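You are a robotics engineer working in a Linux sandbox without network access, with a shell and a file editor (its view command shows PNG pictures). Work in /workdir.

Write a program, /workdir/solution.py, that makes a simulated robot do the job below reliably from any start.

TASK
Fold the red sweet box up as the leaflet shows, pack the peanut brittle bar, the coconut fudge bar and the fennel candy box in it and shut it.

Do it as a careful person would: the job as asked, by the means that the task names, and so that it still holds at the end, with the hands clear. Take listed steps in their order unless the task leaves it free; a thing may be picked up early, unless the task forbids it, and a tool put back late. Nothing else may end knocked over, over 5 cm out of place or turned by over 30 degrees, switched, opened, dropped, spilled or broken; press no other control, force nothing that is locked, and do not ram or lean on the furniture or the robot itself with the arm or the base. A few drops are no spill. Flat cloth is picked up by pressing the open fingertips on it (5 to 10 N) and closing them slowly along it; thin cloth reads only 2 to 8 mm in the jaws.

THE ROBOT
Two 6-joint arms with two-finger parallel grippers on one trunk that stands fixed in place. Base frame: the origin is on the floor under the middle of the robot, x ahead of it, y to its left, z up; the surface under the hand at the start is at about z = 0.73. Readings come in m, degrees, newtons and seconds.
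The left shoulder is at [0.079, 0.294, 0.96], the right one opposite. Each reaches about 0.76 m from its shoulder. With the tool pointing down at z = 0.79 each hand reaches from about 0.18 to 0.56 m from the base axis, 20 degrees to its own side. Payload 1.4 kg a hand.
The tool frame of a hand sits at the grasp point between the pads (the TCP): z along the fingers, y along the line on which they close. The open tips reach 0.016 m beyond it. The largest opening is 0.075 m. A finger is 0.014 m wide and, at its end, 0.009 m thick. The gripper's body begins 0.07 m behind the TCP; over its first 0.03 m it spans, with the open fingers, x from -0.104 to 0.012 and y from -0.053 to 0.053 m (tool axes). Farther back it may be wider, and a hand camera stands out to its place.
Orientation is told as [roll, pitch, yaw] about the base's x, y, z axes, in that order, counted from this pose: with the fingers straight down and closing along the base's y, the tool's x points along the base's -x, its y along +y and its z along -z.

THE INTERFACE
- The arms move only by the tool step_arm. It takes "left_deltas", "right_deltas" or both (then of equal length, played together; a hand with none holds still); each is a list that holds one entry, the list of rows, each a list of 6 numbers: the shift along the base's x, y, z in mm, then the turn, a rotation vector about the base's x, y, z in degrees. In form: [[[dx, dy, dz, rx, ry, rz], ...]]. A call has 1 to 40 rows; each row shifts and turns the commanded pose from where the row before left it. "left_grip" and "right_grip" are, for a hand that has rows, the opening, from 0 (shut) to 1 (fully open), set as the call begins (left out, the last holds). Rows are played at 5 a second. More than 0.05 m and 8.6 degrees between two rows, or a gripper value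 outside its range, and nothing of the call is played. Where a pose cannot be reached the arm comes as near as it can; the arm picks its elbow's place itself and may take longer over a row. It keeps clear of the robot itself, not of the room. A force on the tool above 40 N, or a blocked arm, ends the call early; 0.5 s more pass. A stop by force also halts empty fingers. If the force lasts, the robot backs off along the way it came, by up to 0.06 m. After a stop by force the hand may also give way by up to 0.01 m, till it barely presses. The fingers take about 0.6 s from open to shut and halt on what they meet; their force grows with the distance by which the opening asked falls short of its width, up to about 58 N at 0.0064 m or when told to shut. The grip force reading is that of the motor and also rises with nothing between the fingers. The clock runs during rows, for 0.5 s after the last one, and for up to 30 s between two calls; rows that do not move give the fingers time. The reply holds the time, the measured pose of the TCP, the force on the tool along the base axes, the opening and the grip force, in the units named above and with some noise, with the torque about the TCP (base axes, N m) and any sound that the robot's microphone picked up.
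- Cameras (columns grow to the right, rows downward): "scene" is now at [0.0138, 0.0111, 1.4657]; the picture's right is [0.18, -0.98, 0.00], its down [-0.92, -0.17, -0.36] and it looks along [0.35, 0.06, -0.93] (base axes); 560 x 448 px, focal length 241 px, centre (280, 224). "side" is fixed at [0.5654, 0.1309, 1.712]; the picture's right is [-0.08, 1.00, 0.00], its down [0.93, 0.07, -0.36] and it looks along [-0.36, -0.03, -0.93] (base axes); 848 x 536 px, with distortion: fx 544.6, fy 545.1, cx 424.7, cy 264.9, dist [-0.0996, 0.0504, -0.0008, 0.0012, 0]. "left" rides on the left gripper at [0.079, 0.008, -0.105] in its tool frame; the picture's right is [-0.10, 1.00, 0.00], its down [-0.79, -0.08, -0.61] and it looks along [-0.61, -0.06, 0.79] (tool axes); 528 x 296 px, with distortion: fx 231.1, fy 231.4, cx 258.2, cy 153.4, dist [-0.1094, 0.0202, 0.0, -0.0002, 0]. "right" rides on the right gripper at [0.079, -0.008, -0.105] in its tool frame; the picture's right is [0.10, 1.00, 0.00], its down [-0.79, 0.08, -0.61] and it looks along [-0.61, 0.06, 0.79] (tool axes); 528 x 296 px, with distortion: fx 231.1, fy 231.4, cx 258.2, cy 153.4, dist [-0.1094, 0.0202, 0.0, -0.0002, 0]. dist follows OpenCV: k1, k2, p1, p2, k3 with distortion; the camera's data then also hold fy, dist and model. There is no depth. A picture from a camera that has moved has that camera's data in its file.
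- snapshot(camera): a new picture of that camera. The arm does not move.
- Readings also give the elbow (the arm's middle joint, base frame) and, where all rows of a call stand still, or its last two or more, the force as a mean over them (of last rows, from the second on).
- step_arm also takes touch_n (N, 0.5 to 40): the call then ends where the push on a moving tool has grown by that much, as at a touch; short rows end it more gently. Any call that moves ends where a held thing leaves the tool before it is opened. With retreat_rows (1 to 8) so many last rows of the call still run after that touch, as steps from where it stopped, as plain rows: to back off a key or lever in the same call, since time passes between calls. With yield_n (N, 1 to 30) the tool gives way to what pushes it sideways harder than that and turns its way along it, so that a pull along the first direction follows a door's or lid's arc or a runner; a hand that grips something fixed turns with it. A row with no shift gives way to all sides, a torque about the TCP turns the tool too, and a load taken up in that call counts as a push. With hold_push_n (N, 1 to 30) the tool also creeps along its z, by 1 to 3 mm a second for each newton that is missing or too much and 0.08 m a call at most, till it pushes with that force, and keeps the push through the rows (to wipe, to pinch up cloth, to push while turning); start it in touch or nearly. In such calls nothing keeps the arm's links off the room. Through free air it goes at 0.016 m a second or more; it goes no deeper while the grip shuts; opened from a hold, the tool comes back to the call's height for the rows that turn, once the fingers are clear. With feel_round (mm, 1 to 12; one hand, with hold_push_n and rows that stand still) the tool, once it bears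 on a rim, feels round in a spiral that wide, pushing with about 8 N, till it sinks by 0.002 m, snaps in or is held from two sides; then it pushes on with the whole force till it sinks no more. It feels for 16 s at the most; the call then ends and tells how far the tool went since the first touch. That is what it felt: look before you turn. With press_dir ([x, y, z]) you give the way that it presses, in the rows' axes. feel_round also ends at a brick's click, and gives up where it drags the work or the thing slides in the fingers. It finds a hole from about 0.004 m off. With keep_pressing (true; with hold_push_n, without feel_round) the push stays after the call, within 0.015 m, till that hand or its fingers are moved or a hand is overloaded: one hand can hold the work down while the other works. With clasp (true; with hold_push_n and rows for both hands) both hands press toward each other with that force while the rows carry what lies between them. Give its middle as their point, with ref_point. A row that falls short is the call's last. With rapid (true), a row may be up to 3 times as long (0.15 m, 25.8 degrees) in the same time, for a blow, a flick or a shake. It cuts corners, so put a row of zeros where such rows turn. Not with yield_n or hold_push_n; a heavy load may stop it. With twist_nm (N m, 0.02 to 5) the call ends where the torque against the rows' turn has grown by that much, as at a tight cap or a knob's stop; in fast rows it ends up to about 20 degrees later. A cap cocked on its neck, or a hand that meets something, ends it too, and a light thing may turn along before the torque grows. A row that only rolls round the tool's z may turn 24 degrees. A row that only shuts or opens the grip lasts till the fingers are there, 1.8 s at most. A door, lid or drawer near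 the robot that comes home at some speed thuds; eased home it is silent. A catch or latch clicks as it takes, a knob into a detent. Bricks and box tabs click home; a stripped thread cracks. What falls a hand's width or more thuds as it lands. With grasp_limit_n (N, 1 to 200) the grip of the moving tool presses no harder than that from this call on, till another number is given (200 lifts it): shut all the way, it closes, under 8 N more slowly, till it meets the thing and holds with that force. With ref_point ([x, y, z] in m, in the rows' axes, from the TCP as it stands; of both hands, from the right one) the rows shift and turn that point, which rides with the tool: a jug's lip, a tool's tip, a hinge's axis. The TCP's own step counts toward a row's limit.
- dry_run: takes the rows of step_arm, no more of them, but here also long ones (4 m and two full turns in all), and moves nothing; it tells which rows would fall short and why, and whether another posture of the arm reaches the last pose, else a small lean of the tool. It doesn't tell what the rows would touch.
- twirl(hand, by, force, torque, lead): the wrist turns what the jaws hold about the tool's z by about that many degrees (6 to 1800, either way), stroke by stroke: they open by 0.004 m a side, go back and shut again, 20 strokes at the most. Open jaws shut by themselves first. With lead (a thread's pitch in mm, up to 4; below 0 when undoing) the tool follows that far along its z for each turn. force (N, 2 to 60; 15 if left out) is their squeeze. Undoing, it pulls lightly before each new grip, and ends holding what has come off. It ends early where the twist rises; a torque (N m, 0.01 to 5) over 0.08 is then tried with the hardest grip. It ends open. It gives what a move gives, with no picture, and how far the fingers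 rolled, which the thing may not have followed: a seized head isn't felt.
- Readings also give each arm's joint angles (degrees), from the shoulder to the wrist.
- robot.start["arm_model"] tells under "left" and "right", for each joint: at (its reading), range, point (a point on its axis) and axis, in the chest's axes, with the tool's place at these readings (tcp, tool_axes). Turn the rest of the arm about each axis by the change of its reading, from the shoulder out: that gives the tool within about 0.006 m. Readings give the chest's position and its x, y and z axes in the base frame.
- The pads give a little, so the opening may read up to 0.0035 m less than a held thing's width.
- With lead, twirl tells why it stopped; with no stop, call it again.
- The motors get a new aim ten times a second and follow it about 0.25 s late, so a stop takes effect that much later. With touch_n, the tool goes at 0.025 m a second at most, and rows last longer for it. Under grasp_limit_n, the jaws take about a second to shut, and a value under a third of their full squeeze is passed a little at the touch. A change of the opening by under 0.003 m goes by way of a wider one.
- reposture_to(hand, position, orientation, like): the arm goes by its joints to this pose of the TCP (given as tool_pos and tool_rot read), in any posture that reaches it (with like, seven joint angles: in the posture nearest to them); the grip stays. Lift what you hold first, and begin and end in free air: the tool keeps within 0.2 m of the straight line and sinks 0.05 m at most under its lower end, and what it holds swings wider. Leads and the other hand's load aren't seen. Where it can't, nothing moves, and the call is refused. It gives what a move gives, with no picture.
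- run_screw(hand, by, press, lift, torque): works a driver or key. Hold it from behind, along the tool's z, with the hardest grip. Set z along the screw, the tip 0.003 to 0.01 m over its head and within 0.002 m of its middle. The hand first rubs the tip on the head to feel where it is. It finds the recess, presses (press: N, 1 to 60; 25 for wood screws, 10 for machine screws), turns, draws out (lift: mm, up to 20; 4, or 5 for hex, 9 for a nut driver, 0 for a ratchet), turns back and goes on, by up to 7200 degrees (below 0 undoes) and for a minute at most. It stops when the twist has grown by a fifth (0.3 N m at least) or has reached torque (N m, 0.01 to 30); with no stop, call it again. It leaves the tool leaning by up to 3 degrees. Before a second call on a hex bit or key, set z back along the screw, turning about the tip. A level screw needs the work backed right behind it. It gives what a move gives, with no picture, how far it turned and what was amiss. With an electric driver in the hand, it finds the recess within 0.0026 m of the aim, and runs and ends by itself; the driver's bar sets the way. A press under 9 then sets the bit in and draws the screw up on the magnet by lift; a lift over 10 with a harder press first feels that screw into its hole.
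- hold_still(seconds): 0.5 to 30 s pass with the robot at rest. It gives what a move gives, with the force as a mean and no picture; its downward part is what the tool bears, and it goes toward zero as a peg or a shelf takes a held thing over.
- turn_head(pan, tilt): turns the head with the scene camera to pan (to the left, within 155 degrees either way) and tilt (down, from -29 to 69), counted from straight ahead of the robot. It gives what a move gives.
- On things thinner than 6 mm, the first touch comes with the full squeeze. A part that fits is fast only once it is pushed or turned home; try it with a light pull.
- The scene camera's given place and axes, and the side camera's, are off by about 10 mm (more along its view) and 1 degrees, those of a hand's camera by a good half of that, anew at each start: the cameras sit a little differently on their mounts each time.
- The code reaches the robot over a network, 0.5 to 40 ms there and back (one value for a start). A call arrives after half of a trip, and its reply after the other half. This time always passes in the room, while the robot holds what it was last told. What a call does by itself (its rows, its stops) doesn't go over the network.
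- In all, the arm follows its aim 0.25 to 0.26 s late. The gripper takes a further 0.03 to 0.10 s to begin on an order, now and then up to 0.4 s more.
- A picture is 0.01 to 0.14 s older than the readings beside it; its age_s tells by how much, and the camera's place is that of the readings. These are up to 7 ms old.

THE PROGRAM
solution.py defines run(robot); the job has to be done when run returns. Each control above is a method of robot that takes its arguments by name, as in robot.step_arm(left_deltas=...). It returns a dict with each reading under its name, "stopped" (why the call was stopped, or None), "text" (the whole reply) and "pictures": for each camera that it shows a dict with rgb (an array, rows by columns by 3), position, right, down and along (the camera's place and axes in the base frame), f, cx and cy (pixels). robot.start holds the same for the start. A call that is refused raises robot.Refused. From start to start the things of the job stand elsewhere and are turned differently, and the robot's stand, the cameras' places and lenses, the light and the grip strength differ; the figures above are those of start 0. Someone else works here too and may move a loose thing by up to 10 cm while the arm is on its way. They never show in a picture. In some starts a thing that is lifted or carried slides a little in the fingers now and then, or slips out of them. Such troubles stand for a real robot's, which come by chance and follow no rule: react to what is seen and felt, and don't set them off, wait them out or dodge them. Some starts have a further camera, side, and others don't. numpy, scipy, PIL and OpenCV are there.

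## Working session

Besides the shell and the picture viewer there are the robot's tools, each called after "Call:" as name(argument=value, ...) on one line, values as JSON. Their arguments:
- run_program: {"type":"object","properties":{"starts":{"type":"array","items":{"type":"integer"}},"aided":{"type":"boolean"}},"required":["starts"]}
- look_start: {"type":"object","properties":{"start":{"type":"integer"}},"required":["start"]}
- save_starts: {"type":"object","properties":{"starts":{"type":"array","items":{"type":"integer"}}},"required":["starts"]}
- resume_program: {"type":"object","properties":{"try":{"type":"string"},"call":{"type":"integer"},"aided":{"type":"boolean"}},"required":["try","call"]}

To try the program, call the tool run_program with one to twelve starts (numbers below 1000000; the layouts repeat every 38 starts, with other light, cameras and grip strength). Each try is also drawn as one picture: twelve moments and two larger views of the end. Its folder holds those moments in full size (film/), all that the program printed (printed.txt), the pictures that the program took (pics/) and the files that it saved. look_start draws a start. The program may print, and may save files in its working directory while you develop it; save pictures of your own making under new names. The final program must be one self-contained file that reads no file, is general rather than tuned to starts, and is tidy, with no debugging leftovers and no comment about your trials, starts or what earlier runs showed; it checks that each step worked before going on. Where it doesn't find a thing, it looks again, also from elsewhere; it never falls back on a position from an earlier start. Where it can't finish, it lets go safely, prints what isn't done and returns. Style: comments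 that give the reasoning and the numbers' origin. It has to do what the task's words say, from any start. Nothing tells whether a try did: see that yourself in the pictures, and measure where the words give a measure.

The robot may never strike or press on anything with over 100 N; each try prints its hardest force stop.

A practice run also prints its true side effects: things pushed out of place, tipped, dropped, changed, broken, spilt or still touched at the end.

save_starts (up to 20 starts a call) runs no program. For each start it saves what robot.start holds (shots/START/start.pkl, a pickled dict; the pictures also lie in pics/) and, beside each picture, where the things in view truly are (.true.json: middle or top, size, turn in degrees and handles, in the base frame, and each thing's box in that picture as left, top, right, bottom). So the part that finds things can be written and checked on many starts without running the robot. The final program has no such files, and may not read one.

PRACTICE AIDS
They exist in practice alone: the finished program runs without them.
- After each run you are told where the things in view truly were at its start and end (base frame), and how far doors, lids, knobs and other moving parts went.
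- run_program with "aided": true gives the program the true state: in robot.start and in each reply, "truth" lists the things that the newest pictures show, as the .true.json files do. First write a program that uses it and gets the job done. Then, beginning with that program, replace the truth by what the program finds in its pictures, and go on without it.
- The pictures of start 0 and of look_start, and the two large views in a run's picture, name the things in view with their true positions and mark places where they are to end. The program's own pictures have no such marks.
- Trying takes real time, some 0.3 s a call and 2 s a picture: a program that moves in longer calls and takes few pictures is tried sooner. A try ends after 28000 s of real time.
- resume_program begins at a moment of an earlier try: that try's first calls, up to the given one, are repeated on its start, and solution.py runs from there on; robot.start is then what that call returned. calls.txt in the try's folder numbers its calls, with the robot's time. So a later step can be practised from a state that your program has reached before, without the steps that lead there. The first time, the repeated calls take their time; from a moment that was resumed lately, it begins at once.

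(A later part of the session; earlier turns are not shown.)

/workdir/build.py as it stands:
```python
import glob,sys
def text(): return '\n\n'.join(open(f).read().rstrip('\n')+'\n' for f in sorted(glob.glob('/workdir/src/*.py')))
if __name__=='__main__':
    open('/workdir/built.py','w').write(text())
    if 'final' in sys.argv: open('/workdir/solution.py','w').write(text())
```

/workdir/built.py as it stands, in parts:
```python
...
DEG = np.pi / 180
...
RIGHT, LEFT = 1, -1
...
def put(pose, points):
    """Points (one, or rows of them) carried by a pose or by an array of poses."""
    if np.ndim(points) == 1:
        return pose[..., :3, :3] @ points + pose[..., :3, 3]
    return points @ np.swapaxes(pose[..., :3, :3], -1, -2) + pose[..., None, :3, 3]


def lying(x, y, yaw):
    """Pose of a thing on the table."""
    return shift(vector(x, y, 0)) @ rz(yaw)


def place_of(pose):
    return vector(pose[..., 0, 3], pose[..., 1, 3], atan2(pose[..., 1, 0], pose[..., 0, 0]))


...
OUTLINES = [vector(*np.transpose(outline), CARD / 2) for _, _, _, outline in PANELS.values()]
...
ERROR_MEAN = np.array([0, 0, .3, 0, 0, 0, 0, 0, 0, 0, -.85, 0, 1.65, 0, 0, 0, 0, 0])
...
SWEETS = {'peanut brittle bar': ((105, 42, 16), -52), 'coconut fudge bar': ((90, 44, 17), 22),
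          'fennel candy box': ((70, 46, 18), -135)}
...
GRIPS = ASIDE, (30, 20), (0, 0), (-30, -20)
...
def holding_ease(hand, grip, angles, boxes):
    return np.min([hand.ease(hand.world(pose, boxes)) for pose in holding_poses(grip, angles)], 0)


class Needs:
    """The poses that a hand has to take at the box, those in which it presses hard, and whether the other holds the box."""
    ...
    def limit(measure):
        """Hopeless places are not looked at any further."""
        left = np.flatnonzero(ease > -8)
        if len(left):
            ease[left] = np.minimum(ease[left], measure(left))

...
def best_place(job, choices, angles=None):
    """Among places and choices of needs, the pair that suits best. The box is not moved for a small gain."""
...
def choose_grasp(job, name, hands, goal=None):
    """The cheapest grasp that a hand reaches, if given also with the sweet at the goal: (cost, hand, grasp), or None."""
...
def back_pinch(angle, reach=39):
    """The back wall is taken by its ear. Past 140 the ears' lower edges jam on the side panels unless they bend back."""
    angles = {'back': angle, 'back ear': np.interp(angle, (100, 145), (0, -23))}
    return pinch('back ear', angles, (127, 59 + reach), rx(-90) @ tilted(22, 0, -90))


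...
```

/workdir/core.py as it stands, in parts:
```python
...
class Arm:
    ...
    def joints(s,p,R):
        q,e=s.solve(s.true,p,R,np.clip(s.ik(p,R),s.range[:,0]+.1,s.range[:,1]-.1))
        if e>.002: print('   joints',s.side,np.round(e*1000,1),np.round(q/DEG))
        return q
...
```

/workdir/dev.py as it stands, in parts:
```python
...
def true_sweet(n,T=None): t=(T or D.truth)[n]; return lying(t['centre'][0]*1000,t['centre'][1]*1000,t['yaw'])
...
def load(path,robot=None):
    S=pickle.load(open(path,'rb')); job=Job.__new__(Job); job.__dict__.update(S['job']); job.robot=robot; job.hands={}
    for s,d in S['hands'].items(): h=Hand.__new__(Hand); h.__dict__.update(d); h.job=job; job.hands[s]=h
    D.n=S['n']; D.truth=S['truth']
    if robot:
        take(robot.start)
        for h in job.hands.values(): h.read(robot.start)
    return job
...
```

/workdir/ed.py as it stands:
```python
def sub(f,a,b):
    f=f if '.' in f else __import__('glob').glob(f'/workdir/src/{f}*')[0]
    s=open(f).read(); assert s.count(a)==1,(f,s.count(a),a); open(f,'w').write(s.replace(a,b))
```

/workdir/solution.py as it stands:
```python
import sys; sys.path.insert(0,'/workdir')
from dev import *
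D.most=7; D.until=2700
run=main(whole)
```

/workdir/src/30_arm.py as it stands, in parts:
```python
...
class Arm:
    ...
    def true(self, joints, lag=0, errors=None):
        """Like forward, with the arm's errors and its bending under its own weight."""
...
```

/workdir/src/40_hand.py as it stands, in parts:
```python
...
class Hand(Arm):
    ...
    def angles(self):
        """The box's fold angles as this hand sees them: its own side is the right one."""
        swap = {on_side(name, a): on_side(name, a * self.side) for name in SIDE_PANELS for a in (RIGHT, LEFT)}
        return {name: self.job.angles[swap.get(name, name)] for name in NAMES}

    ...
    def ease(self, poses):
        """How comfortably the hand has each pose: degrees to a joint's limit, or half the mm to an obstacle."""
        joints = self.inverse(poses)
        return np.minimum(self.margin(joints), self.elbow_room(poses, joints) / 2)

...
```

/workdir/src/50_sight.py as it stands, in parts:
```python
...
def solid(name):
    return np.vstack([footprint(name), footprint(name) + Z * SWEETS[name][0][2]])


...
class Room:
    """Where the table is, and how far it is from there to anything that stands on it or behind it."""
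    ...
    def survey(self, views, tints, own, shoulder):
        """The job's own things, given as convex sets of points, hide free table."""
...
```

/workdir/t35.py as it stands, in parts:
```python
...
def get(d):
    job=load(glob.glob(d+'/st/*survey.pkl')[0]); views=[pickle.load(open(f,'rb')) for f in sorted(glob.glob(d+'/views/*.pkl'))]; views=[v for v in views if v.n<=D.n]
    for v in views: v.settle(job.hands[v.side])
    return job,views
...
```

View /workdir/v/a.png

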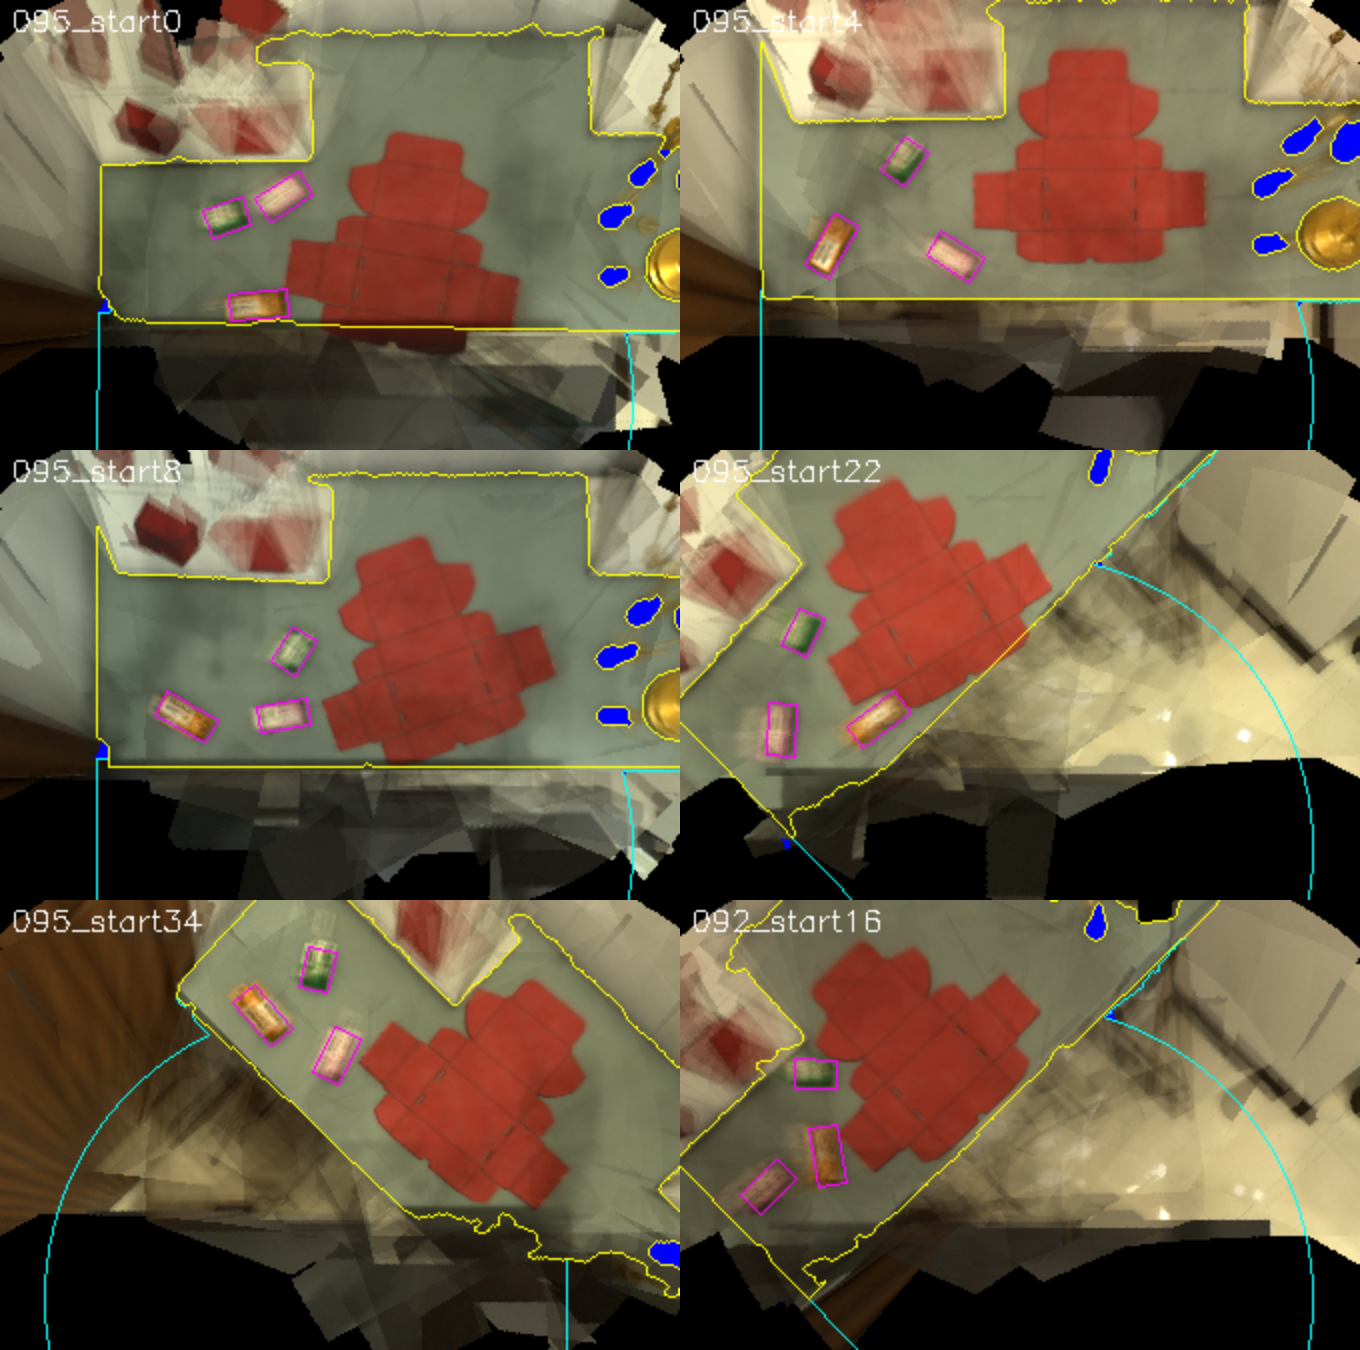

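```bash
cd /workdir; export OMP_NUM_THREADS=1; cat > e.py <<'EOF'
from ed import sub
sub('30','''        self.low[2], self.high[2] = 17, 153             # the elbow is straight at 14 degrees, and meets the arm past 153
''','''        self.low[2] = 17                                # the elbow is straight at 14 degrees
''')
sub('30','''        """Degrees to the nearest joint limit. Those of a nearly straight elbow give little reach, and count half."""''',
'''        """Degrees to the nearest joint limit. Those of a nearly straight elbow give little reach, and count half.
        Bent past 154, it brings the hand nearer to the upper arm than the robot allows."""''')
sub('30','self.high[2] - joints[..., 2]))','154 - joints[..., 2]))')
EOF
python3 e.py; python3 build.py; cat > t70.py <<'EOF'
from dev import *
def layout(s):
    T={}
    for f in glob.glob(f'shots/{s}/**/*.true.json',recursive=True):
        J=json.load(open(f)); J=J if isinstance(J,list) else J.get('things',J)
        for t in J: T[t['name']]=t
    return T
def make(s):
    job=load(glob.glob('runs/095_start6/st/*survey.pkl')[0]); T=layout(s)
    for h in job.hands.values(): h.errors=ERROR_MEAN.copy()
    job.box=lying(*np.array(T['red sweet box']['centre'][:2])*1000,T['red sweet box']['yaw'])
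    job.sweets={n:true_sweet(n,T) for n in SWEETS}; job.room=Room(); job.room.free=job.room.posts=job.room.table=job.room.free*0+500
    return job,T
if __name__=='__main__':
  for s in range(38):
    job,T=make(s); out=[]
    for n in SWEETS:
        c=choose_grasp(job,n,job.hands.values())
        if c is None or c[0]>45: out.append(f"{n[:6]} {place_of(job.sweets[n]).round()} "+('NONE' if c is None else f"{c[0]:.0f} {c[1].name} lean {np.arccos(-c[2][2,2])/DEG:.0f} ease {c[1].ease(job.sweets[n]@c[2]):.1f}"))
    if out: print(s,*out,sep=' | ')
EOF
python3 t70.py
```

```text
0 | peanut [206. 163. -84.] 113 left lean 35 ease 4.5
3 | peanut [222. 152.  72.] 46 left lean 7 ease 3.8
31 | fennel [644.  14. -79.] 93 left lean 50 ease 6.2
```

```bash
cd /workdir; for s in 0 3 7 34; do echo == $s; grep -E "TROUBLE|STAGE|PLACE" runs/095_start$s/log.txt | tail -14 | cut -c1-220; done
```

```text
== 0
0 0s STAGE survey()
80 110s STAGE fold_front()
95 123s TROUBLE OutOfReach('the left hand finds no clear way') ['counted:128', 'fold_front:2008', 'lay_out:1715', 'shove:1690', 'make_way:1834', 'set_aside:1820', 'transfer:1766', 'travel:674']
114 137s TROUBLE OutOfReach('the left hand finds no clear way') ['counted:128', 'fold_front:2008', 'lay_out:1715', 'shove:1690', 'make_way:1834', 'set_aside:1820', 'transfer:1766', 'travel:674']
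150 194s TROUBLE OutOfReach('the left arm did not arrive') ['counted:128', 'fold_front:2008', 'lay_out:1715', 'shove:1690', 'make_way:1834', 'set_aside:1820', 'transfer:1780', 'travel:670']
== 3
624 1216s STAGE fold_side(1)
624 1216s PLACE [420. -60.  -6.] right [12.]
664 1308s PLACE [416.6 -55.6  -4.7] right [12.]
683 1350s PLACE [416.9 -55.   -4.7] right [12.]
711 1418s PLACE [418.4 -53.9  -5. ] right [10.7]
739 1471s PLACE [420.5 -52.1  -4.9] right [9.8]
762 1513s PLACE [421.1 -51.3  -4.7] right [9.8]
784 1562s STAGE pack(peanutbrittlebar)
784 1562s PLACE [405. -20.  -6.] left [12.]
802 1598s TROUBLE OutOfReach('the left hand fell short') ['counted:128', 'pack:1858', 'transfer:1772', 'go:563']
810 1608s PLACE [405.  20.  -6.] left [12.]
847 1651s TROUBLE OutOfReach('the right hand finds no clear way') ['counted:128', 'pack:1855', 'set_aside:1820', 'transfer:1766', 'travel:674']
852 1659s PLACE [390.   0.   0.] left [12.]
889 1700s TROUBLE OutOfReach('the right hand finds no clear way') ['counted:128', 'pack:1855', 'set_aside:1820', 'transfer:1766', 'travel:674']
== 7
158 250s PLACE [ 381.7 -144.8  -65.7] right [12.]
183 302s STAGE fold_back()
183 302s PLACE [ 360. -160.    0.] right [12.]
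219 366s TROUBLE Trouble('stopped in row 9 (right hand): the arm was blocked; the commanded pose is now the measured one') ['counted:128', 'fold_back:2028', 'play:1936', 'move:591', 'go:570']
247 454s PLACE [ 358.  -161.6    0.3] right [12.]
279 526s PLACE [ 285. -120.  -24.] right [11.3]
287 545s PLACE [ 315. -140.    6.] right [12.]
305 583s TROUBLE OutOfReach('the right hand fell short') ['counted:128', 'fold_back:2035', 'overfold:1997', 'bend:1452', 'move:591', 'go:563']
317 609s PLACE [300. -80.   6.] right [12.]
317 609s TROUBLE OutOfReach('neither hand can carry the box') ['counted:128', 'fold_back:2030', 'arrange:1618', 'bring:1608']
322 629s PLACE [300. -80.   6.] right [12.]
322 629s TROUBLE OutOfReach('neither hand can carry the box') ['counted:128', 'fold_back:2030', 'arrange:1618', 'bring:1608']
327 636s PLACE [300. -80.   6.] right [12.]
327 636s TROUBLE OutOfReach('neither hand can carry the box') ['counted:128', 'fold_back:2030', 'arrange:1618', 'bring:1608']
== 34
80 105s STAGE fold_front()
155 232s PLACE [ 375.1 -179.8  -59.9] right [9.4]
176 281s STAGE fold_back()
176 281s PLACE [ 375. -280.  -30.] right [1.3]
218 352s PLACE [ 375. -280.  -30.] right [1.9]
237 386s PLACE [ 300. -160.  -30.] right [9.7]
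251 408s PLACE [ 315. -180.    6.] right [12.]
269 448s TROUBLE OutOfReach('the right hand fell short') ['counted:128', 'fold_back:2035', 'overfold:1997', 'bend:1452', 'move:591', 'go:563']
281 471s PLACE [ 300. -200.   -6.] right [12.]
281 471s TROUBLE OutOfReach('neither hand can carry the box') ['counted:128', 'fold_back:2030', 'arrange:1618', 'bring:1608']
286 490s PLACE [ 300. -200.   -6.] right [12.]
286 490s TROUBLE OutOfReach('neither hand can carry the box') ['counted:128', 'fold_back:2030', 'arrange:1618', 'bring:1608']
291 496s PLACE [ 300. -200.   -6.] right [12.]
291 496s TROUBLE OutOfReach('neither hand can carry the box') ['counted:128', 'fold_back:2030', 'arrange:1618', 'bring:1608']
```

```bash
cd /workdir; export OMP_NUM_THREADS=1; grep -E "LOOK" runs/095_start7/log.txt | tail -5 | cut -c1-200;  grep -E "LOOK" runs/095_start34/log.txt | tail -3 | cut -c1-200; python3 - <<'EOF'
from dev import *
import t35
for s in (7,34):
    d=f'runs/095_start{s}'; job=load(sorted(glob.glob(d+'/st/????.pkl'))[-1]); j0,views=t35.get(d)
    job.room=Room(); job.room.survey(views,j0.tints,[put(j0.box,o) for o in OUTLINES]+[put(p,solid(n)) for n,p in j0.sweets.items()],job.hands[LEFT].pivots[0])
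    print(s,place_of(job.box)+(0,0,90),{k:round(v) for k,v in job.angles.items() if abs(v)>3})
    for h in job.hands.values(): print(h.name,[round(holding_ease(h,g,job.angles,job.box),1) for g in GRIPS])
    h=job.hands[RIGHT]; n=Needs(h,[back_pinch(a) for a in (90,120,156)],[back_pinch(156)]); job.awkward=[]
    p,_=best_place(job,[n],job.angles|{'back':90}); print(p+(0,0,90))
EOF
```

```text
287 545s LOOK 1v 143 0.83 0.000 cpu2.7  [ 278.1 -104.4  -22.1] err [-0.1  0.5 -0.5] {'left front ear': -18, 'left back ear': 6, 'left outer': 7, 'left inner': -5} WRONG
317 609s LOOK 2v 345 0.95 0.002 cpu13.4  [ 266.1 -130.4    4.9] err [ 0.1  0.1 -0. ] {'left front ear': -9} WRONG
322 629s LOOK 1v 209 0.96 0.001 cpu0.3  [ 266.1 -130.4    4.9] err [-1.5  1.4 -0.1] {} 
327 636s LOOK 1v 172 0.96 0.007 cpu0.3  [ 266.1 -130.4    4.9] err [-1.9  2.  -0.2] {} 
332 643s LOOK 1v 189 0.96 0.000 cpu0.3  [ 266.1 -130.4    4.9] err [-1.1  0.4 -0.2] {} 
286 490s LOOK 1v 219 0.96 0.002 cpu0.3  [ 277.1 -170.1    0.9] err [ 0.1 -0.3  0.3] {} 
291 496s LOOK 1v 219 0.96 0.001 cpu0.3  [ 277.1 -170.1    0.9] err [-0.   0.   0.3] {} 
296 502s LOOK 1v 233 0.95 0.001 cpu0.3  [ 277.1 -170.1    0.9] err [0.  0.6 0.2] {} 
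7 [ 267.88 -128.39    4.76] {'front': 91, 'back': 73, 'front ear': -27, 'back ear': -3, 'left front ear': -17}
right [np.float64(-5.0), np.float64(-4.2), np.float64(-10.6), np.float64(-12.8)]
left [np.float64(-13.8), np.float64(-11.6), np.float64(-9.4), np.float64(-91.6)]
[ 300. -140.   30.]
34 [ 277.13 -170.06    1.2 ] {'front': 87, 'back': 73, 'front ear': -16, 'back ear': -4, 'left front ear': -17}
right [np.float64(-10.5), np.float64(-11.3), np.float64(-12.9), np.float64(-12.4)]
left [np.float64(-8.7), np.float64(-8.4), np.float64(-17.5), np.float64(-123.1)]
[ 345. -260.    6.]
```

```bash
cd /workdir; for s in 4 14 6 22; do echo == $s; grep -E "tuck_lid|press_home|insist|TRY shut|LOOK" runs/095_start$s/log.txt | awk '/TRY shut/{f=1} f' | grep -v travel | sed -n '5,22p' | cut -c1-190 | sed -E 's/ +/ /g; s/\| box.*//'; done
```

```text
== 4
852 1628s tuck_lid:2323 r [ 1 26 156] err[1 9 4][ 1 0 -1] F[-0. 2.5 -6. ] w40.2 flap=115 
853 1630s tuck_lid:2327 r [ 2 11 142] err[2 6 3][ 1 0 -1] F[-0. 1.5 -6. ] w48.5 back=89 lid=21 
854 1632s tuck_lid:2327 r [ 3 -4 127] err[3 2 3][ 0 0 -1] F[-0. 1.5 -6. ] w50.1 back=91 lid=34 flap=111 
855 1633s tuck_lid:2327 r [ 3 -10 110] err[3 3 1][ 0 -1 -1] F[-0. 1.5 -6. ] w53.7 lid=44 flap=113 
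856 1634s tuck_lid:2327 r [ 2 -15 97] err[2 2 1][ 0 -1 -1] F[-0. 1.5 -6. ] w57.1 lid=54 
857 1635s tuck_lid:2327 r [ 3 -12 82] err[3 6 0][ 1 -1 0] F[-0. 1.5 -6. ] w61.8 lid=63 flap=115 
858 1636s tuck_lid:2335 r [ 3 28 95] err[0 3 5][1 0 0] F[ 0. 0. -4.] w61.8 lid=56 
859 1637s tuck_lid:2336 r [ 3 25 91] err[0 7 1][ 2 -1 0] F[ 0. 0. -4.] w75.2 lid=58 flap=102 
860 1639s press_home:2341 r [ 2 25 90] err[ 2 12 22][ 2 0 -1] F[ 0. 0. -7.] w75.2 lid=60 
861 1640s insist:603 r [ 2 24 87] err[ 2 12 19][ 2 0 -1] F[ 0. 0. -11.] w75.2 R26 
863 1649s press_home:2344 r [-11 -13 92] err[-6 12 20][ 3 2 -1] F[0. 0. 0.] w75.1 flap=99 
864 1651s press_home:2345 r [ -7 -29 145] err[-2 2 4][0 0 0] F[0. 0. 0.] w74.7 lid=36 flap=67 
870 1657s LOOK 2v 137 0.39 0.028 UNSOUND cpu12.7 [388.3 -15.3 -7. ] err [-0.7 -1.4 -1.3] {'back': 7, 'lid': 52, 'flap': 8} 
873 1672s LOOK 3v 225 0.39 0.012 UNSOUND cpu23.3 [389.3 -15.3 -7. ] err [-0.6 -0.8 0.1] {'front': -4, 'back': 7, 'lid': 56, 'flap': 21} 
876 1698s LOOK 4v 314 0.40 0.031 UNSOUND cpu26.2 [389.3 -15.3 -7. ] err [-0.7 -1.2 0.2] {'lid': 56, 'flap': 7} 
879 1727s LOOK 3v 338 0.56 0.010 UNSOUND cpu9.5 [389.3 -15.3 -7. ] err [-0.2 -0.9 0.1] {'lid': 59, 'flap': 14} 
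882 1739s LOOK 4v 407 0.53 0.007 UNSOUND cpu12.2 [389.3 -15.3 -7. ] err [-0.3 -0.8 0.1] {'lid': 59, 'flap': 11} 
885 1753s LOOK 3v 402 0.66 0.001 cpu8.5 [389.3 -15.3 -7. ] err [0.8 0.3 0.3] {'lid': 59, 'flap': 13} WRONG
== 14
903 1701s tuck_lid:2323 r [ 2 31 158] err[ 2 10 3][ 1 1 -1] F[-0. 2.5 -6. ] w40.8 back=88 lid=11 flap=115 
904 1702s tuck_lid:2327 r [ 0 13 144] err[0 9 5][ 2 1 -1] F[-0. 1.5 -6. ] w45.1 lid=22 
905 1704s tuck_lid:2327 r [ 1 4 130] err[1 9 7][ 1 1 -1] F[-0. 1.5 -6. ] w50.9 lid=30 
906 1705s tuck_lid:2327 r [ -1 -8 114] err[-1 5 5][1 0 0] F[-0. 1.5 -6. ] w54.4 lid=41 
907 1706s tuck_lid:2327 r [ 0 -14 97] err[0 3 2][1 0 0] F[-0. 1.5 -6. ] w60.6 back=90 lid=54 flap=111 
908 1707s tuck_lid:2327 r [ 1 -13 82] err[1 4 0][1 0 0] F[-0. 1.5 -6. ] w62.2 lid=64 flap=115 
909 1708s tuck_lid:2335 r [ 0 26 91] err[-1 3 1][1 0 0] F[ 0. 0. -4.] w62.4 lid=61 
910 1709s tuck_lid:2336 r [ 0 25 89] err[-1 8 -1][2 0 0] F[ 0. 0. -4.] w75.0 flap=105 
911 1711s press_home:2341 r [ 0 27 89] err[ 0 16 21][ 2 1 -1] F[ 0. 0. -7.] w75.0 
912 1712s insist:603 r [ 0 26 86] err[ 0 15 18][ 2 1 -1] F[ 0. 0. -11.2] w75.0 R25 
914 1716s press_home:2344 r [-54 19 115] err[-49 45 44][10 10 0] F[0. 0. 0.] w75.0 lid=92 flap=88 
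915 1717s press_home:2345 r [-57 18 194] err[-52 50 52][11 11 1] F[0. 0. 0.] w75.0 
924 1727s LOOK 2v 308 0.76 0.002 cpu6.1 [377.8 0.7 -11.1] err [-0.9 -0.5 -0.2] {} 
927 1736s LOOK 3v 454 0.71 0.002 cpu6.3 [377.8 0.7 -11.1] err [-0.8 -0.6 -0.5] {} 
== 6
870 1625s tuck_lid:2323 r [ -1 28 157] err[-1 11 5][ 1 1 -1] F[ 0. 2.5 -6. ] w40.4 flap=115 Linner=97 
871 1626s tuck_lid:2327 r [ -1 15 146] err[-1 11 7][ 1 1 -1] F[ 0. 1.5 -6. ] w45.0 back=88 lid=20 
872 1628s tuck_lid:2327 r [ 0 2 129] err[0 8 6][ 1 1 -1] F[ 0. 1.5 -6. ] w51.1 back=90 lid=30 
873 1629s tuck_lid:2327 r [ 0 -6 116] err[0 6 7][ 1 0 -1] F[ 0. 1.5 -6. ] w53.8 lid=40 
874 1630s tuck_lid:2327 r [ 1 -11 99] err[1 6 4][ 0 0 -1] F[ 0. 1.5 -6. ] w57.2 lid=52 
875 1631s tuck_lid:2327 r [ -1 -10 81] err[-1 8 0][1 0 0] F[ 0. 1.5 -6. ] w61.4 lid=67 
876 1632s tuck_lid:2335 r [-2 29 92] err[-1 3 2][0 0 0] F[ 0. 0. -4.] w62.2 lid=61 
877 1633s tuck_lid:2336 r [-1 31 89] err[ 0 11 0][ 1 0 -1] F[ 0. 0. -4.] w75.0 flap=105 
878 1635s press_home:2341 r [-2 23 68] err[-2 10 0][ 2 0 -1] F[ 0. 0. -7.] w75.0 lid=92 flap=88 
880 1644s press_home:2344 r [ -6 -14 69] err[-1 10 -2][ 2 0 -1] F[0. 0. 0.] w75.0 
881 1646s press_home:2345 r [ -6 -28 143] err[-1 1 2][0 0 0] F[0. 0. 0.] w75.0 
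887 1653s LOOK 2v 393 0.78 0.003 cpu4.9 [390.2 -20. -14.1] err [-0.4 2.8 0.6] {'lid': -12, 'flap': 9} WRONG
887 1653s TRY shut_lid() 2
890 1670s press_home:2341 r [ 18 -21 66] err[ 18 -11 -2][-3 -4 -1] F[ 0. 0. -7.] w74.4 
892 1680s press_home:2344 r [ -4 -46 73] err[1 2 1][ 0 0 -1] F[0. 0. 0.] w74.9 
893 1681s press_home:2345 r [ -7 -50 143] err[-2 2 2][0 0 0] F[0. 0. 0.] w74.9 
899 1687s LOOK 2v 308 0.71 0.002 cpu5.4 [400.2 -12.1 -13.1] err [ 0.1 0.4 -0.7] {} 
== 22
954 1840s tuck_lid:2323 l [ 4 22 154] err[4 4 1][ 0 0 -1] F[ 0. 2.5 -6. ] w40.2 flap=115 
955 1841s tuck_lid:2327 l [ 4 8 140] err[4 4 0][ 0 0 -1] F[ 0. 1.5 -6. ] w47.8 lid=24 
956 1842s tuck_lid:2327 l [ 3 0 126] err[3 5 2][ 1 0 -1] F[ 0. 1.5 -6. ] w50.5 back=90 lid=34 
957 1843s tuck_lid:2327 l [ 3 -8 110] err[3 4 0][ 0 0 -1] F[ 0. 1.5 -6. ] w54.1 lid=45 
958 1845s tuck_lid:2327 l [ 3 -14 95] err[ 3 3 -1][ 1 0 -1] F[ 0. 1.5 -6. ] w56.9 lid=60 flap=106 
959 1846s tuck_lid:2327 l [-3 -9 91] err[-3 9 9][ 0 2 -1] F[ 0. 1.5 -6. ] w62.0 
960 1847s tuck_lid:2332 l [-3 -9 71] err[-3 9 -3][ 1 1 -1] F[ 0. 1.5 -6. ] w61.6 lid=78 flap=103 
962 1849s tuck_lid:2335 l [ 0 25 76] err[ 2 -3 -3][ 0 -1 0] F[ 0. 0. -4.] w61.4 lid=82 flap=97 
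962 1849s tuck_lid:2335 l [ 0 25 76] err[ 2 -3 -3][ 0 -1 0] F[ 0. 0. -4.] w61.4 
963 1850s tuck_lid:2336 l [ 1 24 74] err[ 3 2 -5][ 1 -1 -1] F[ 0. 0. -4.] w74.8 lid=84 
964 1851s press_home:2341 l [ 0 23 67] err[ 0 8 -1][ 2 0 -1] F[ 0. 0. -7.] w74.8 front=89 lid=91 flap=88 
966 1861s press_home:2344 l [ -4 -14 69] err[ 1 8 -3][ 2 -1 -1] F[0. 0. 0.] w74.8 
967 1862s press_home:2345 l [ -2 -28 141] err[ 3 -1 0][ 0 -1 0] F[0. 0. 0.] w74.8 
973 1870s LOOK 2v 264 0.68 0.015 cpu13.2 [445.7 158.7 22.9] err [ 0.1 -2.3 0.1] {'lid': -7} 
973 1870s TRY shut_lid() 2
976 1892s press_home:2341 l [ 18 -27 65] err[ 18 -17 -3][-3 -4 -1] F[ 0. 0. -7.] w74.2 
977 1892s insist:603 l [ 19 -24 65] err[ 19 -14 -3][-3 -4 -1] F[ 0. 0. -6.2] w74.3 lid=94 flap=85 
978 1893s insist:603 l [ 18 -24 65] err[ 18 -14 -3][-3 -4 -1] F[ 0. 0. -5.5] w74.6 
```

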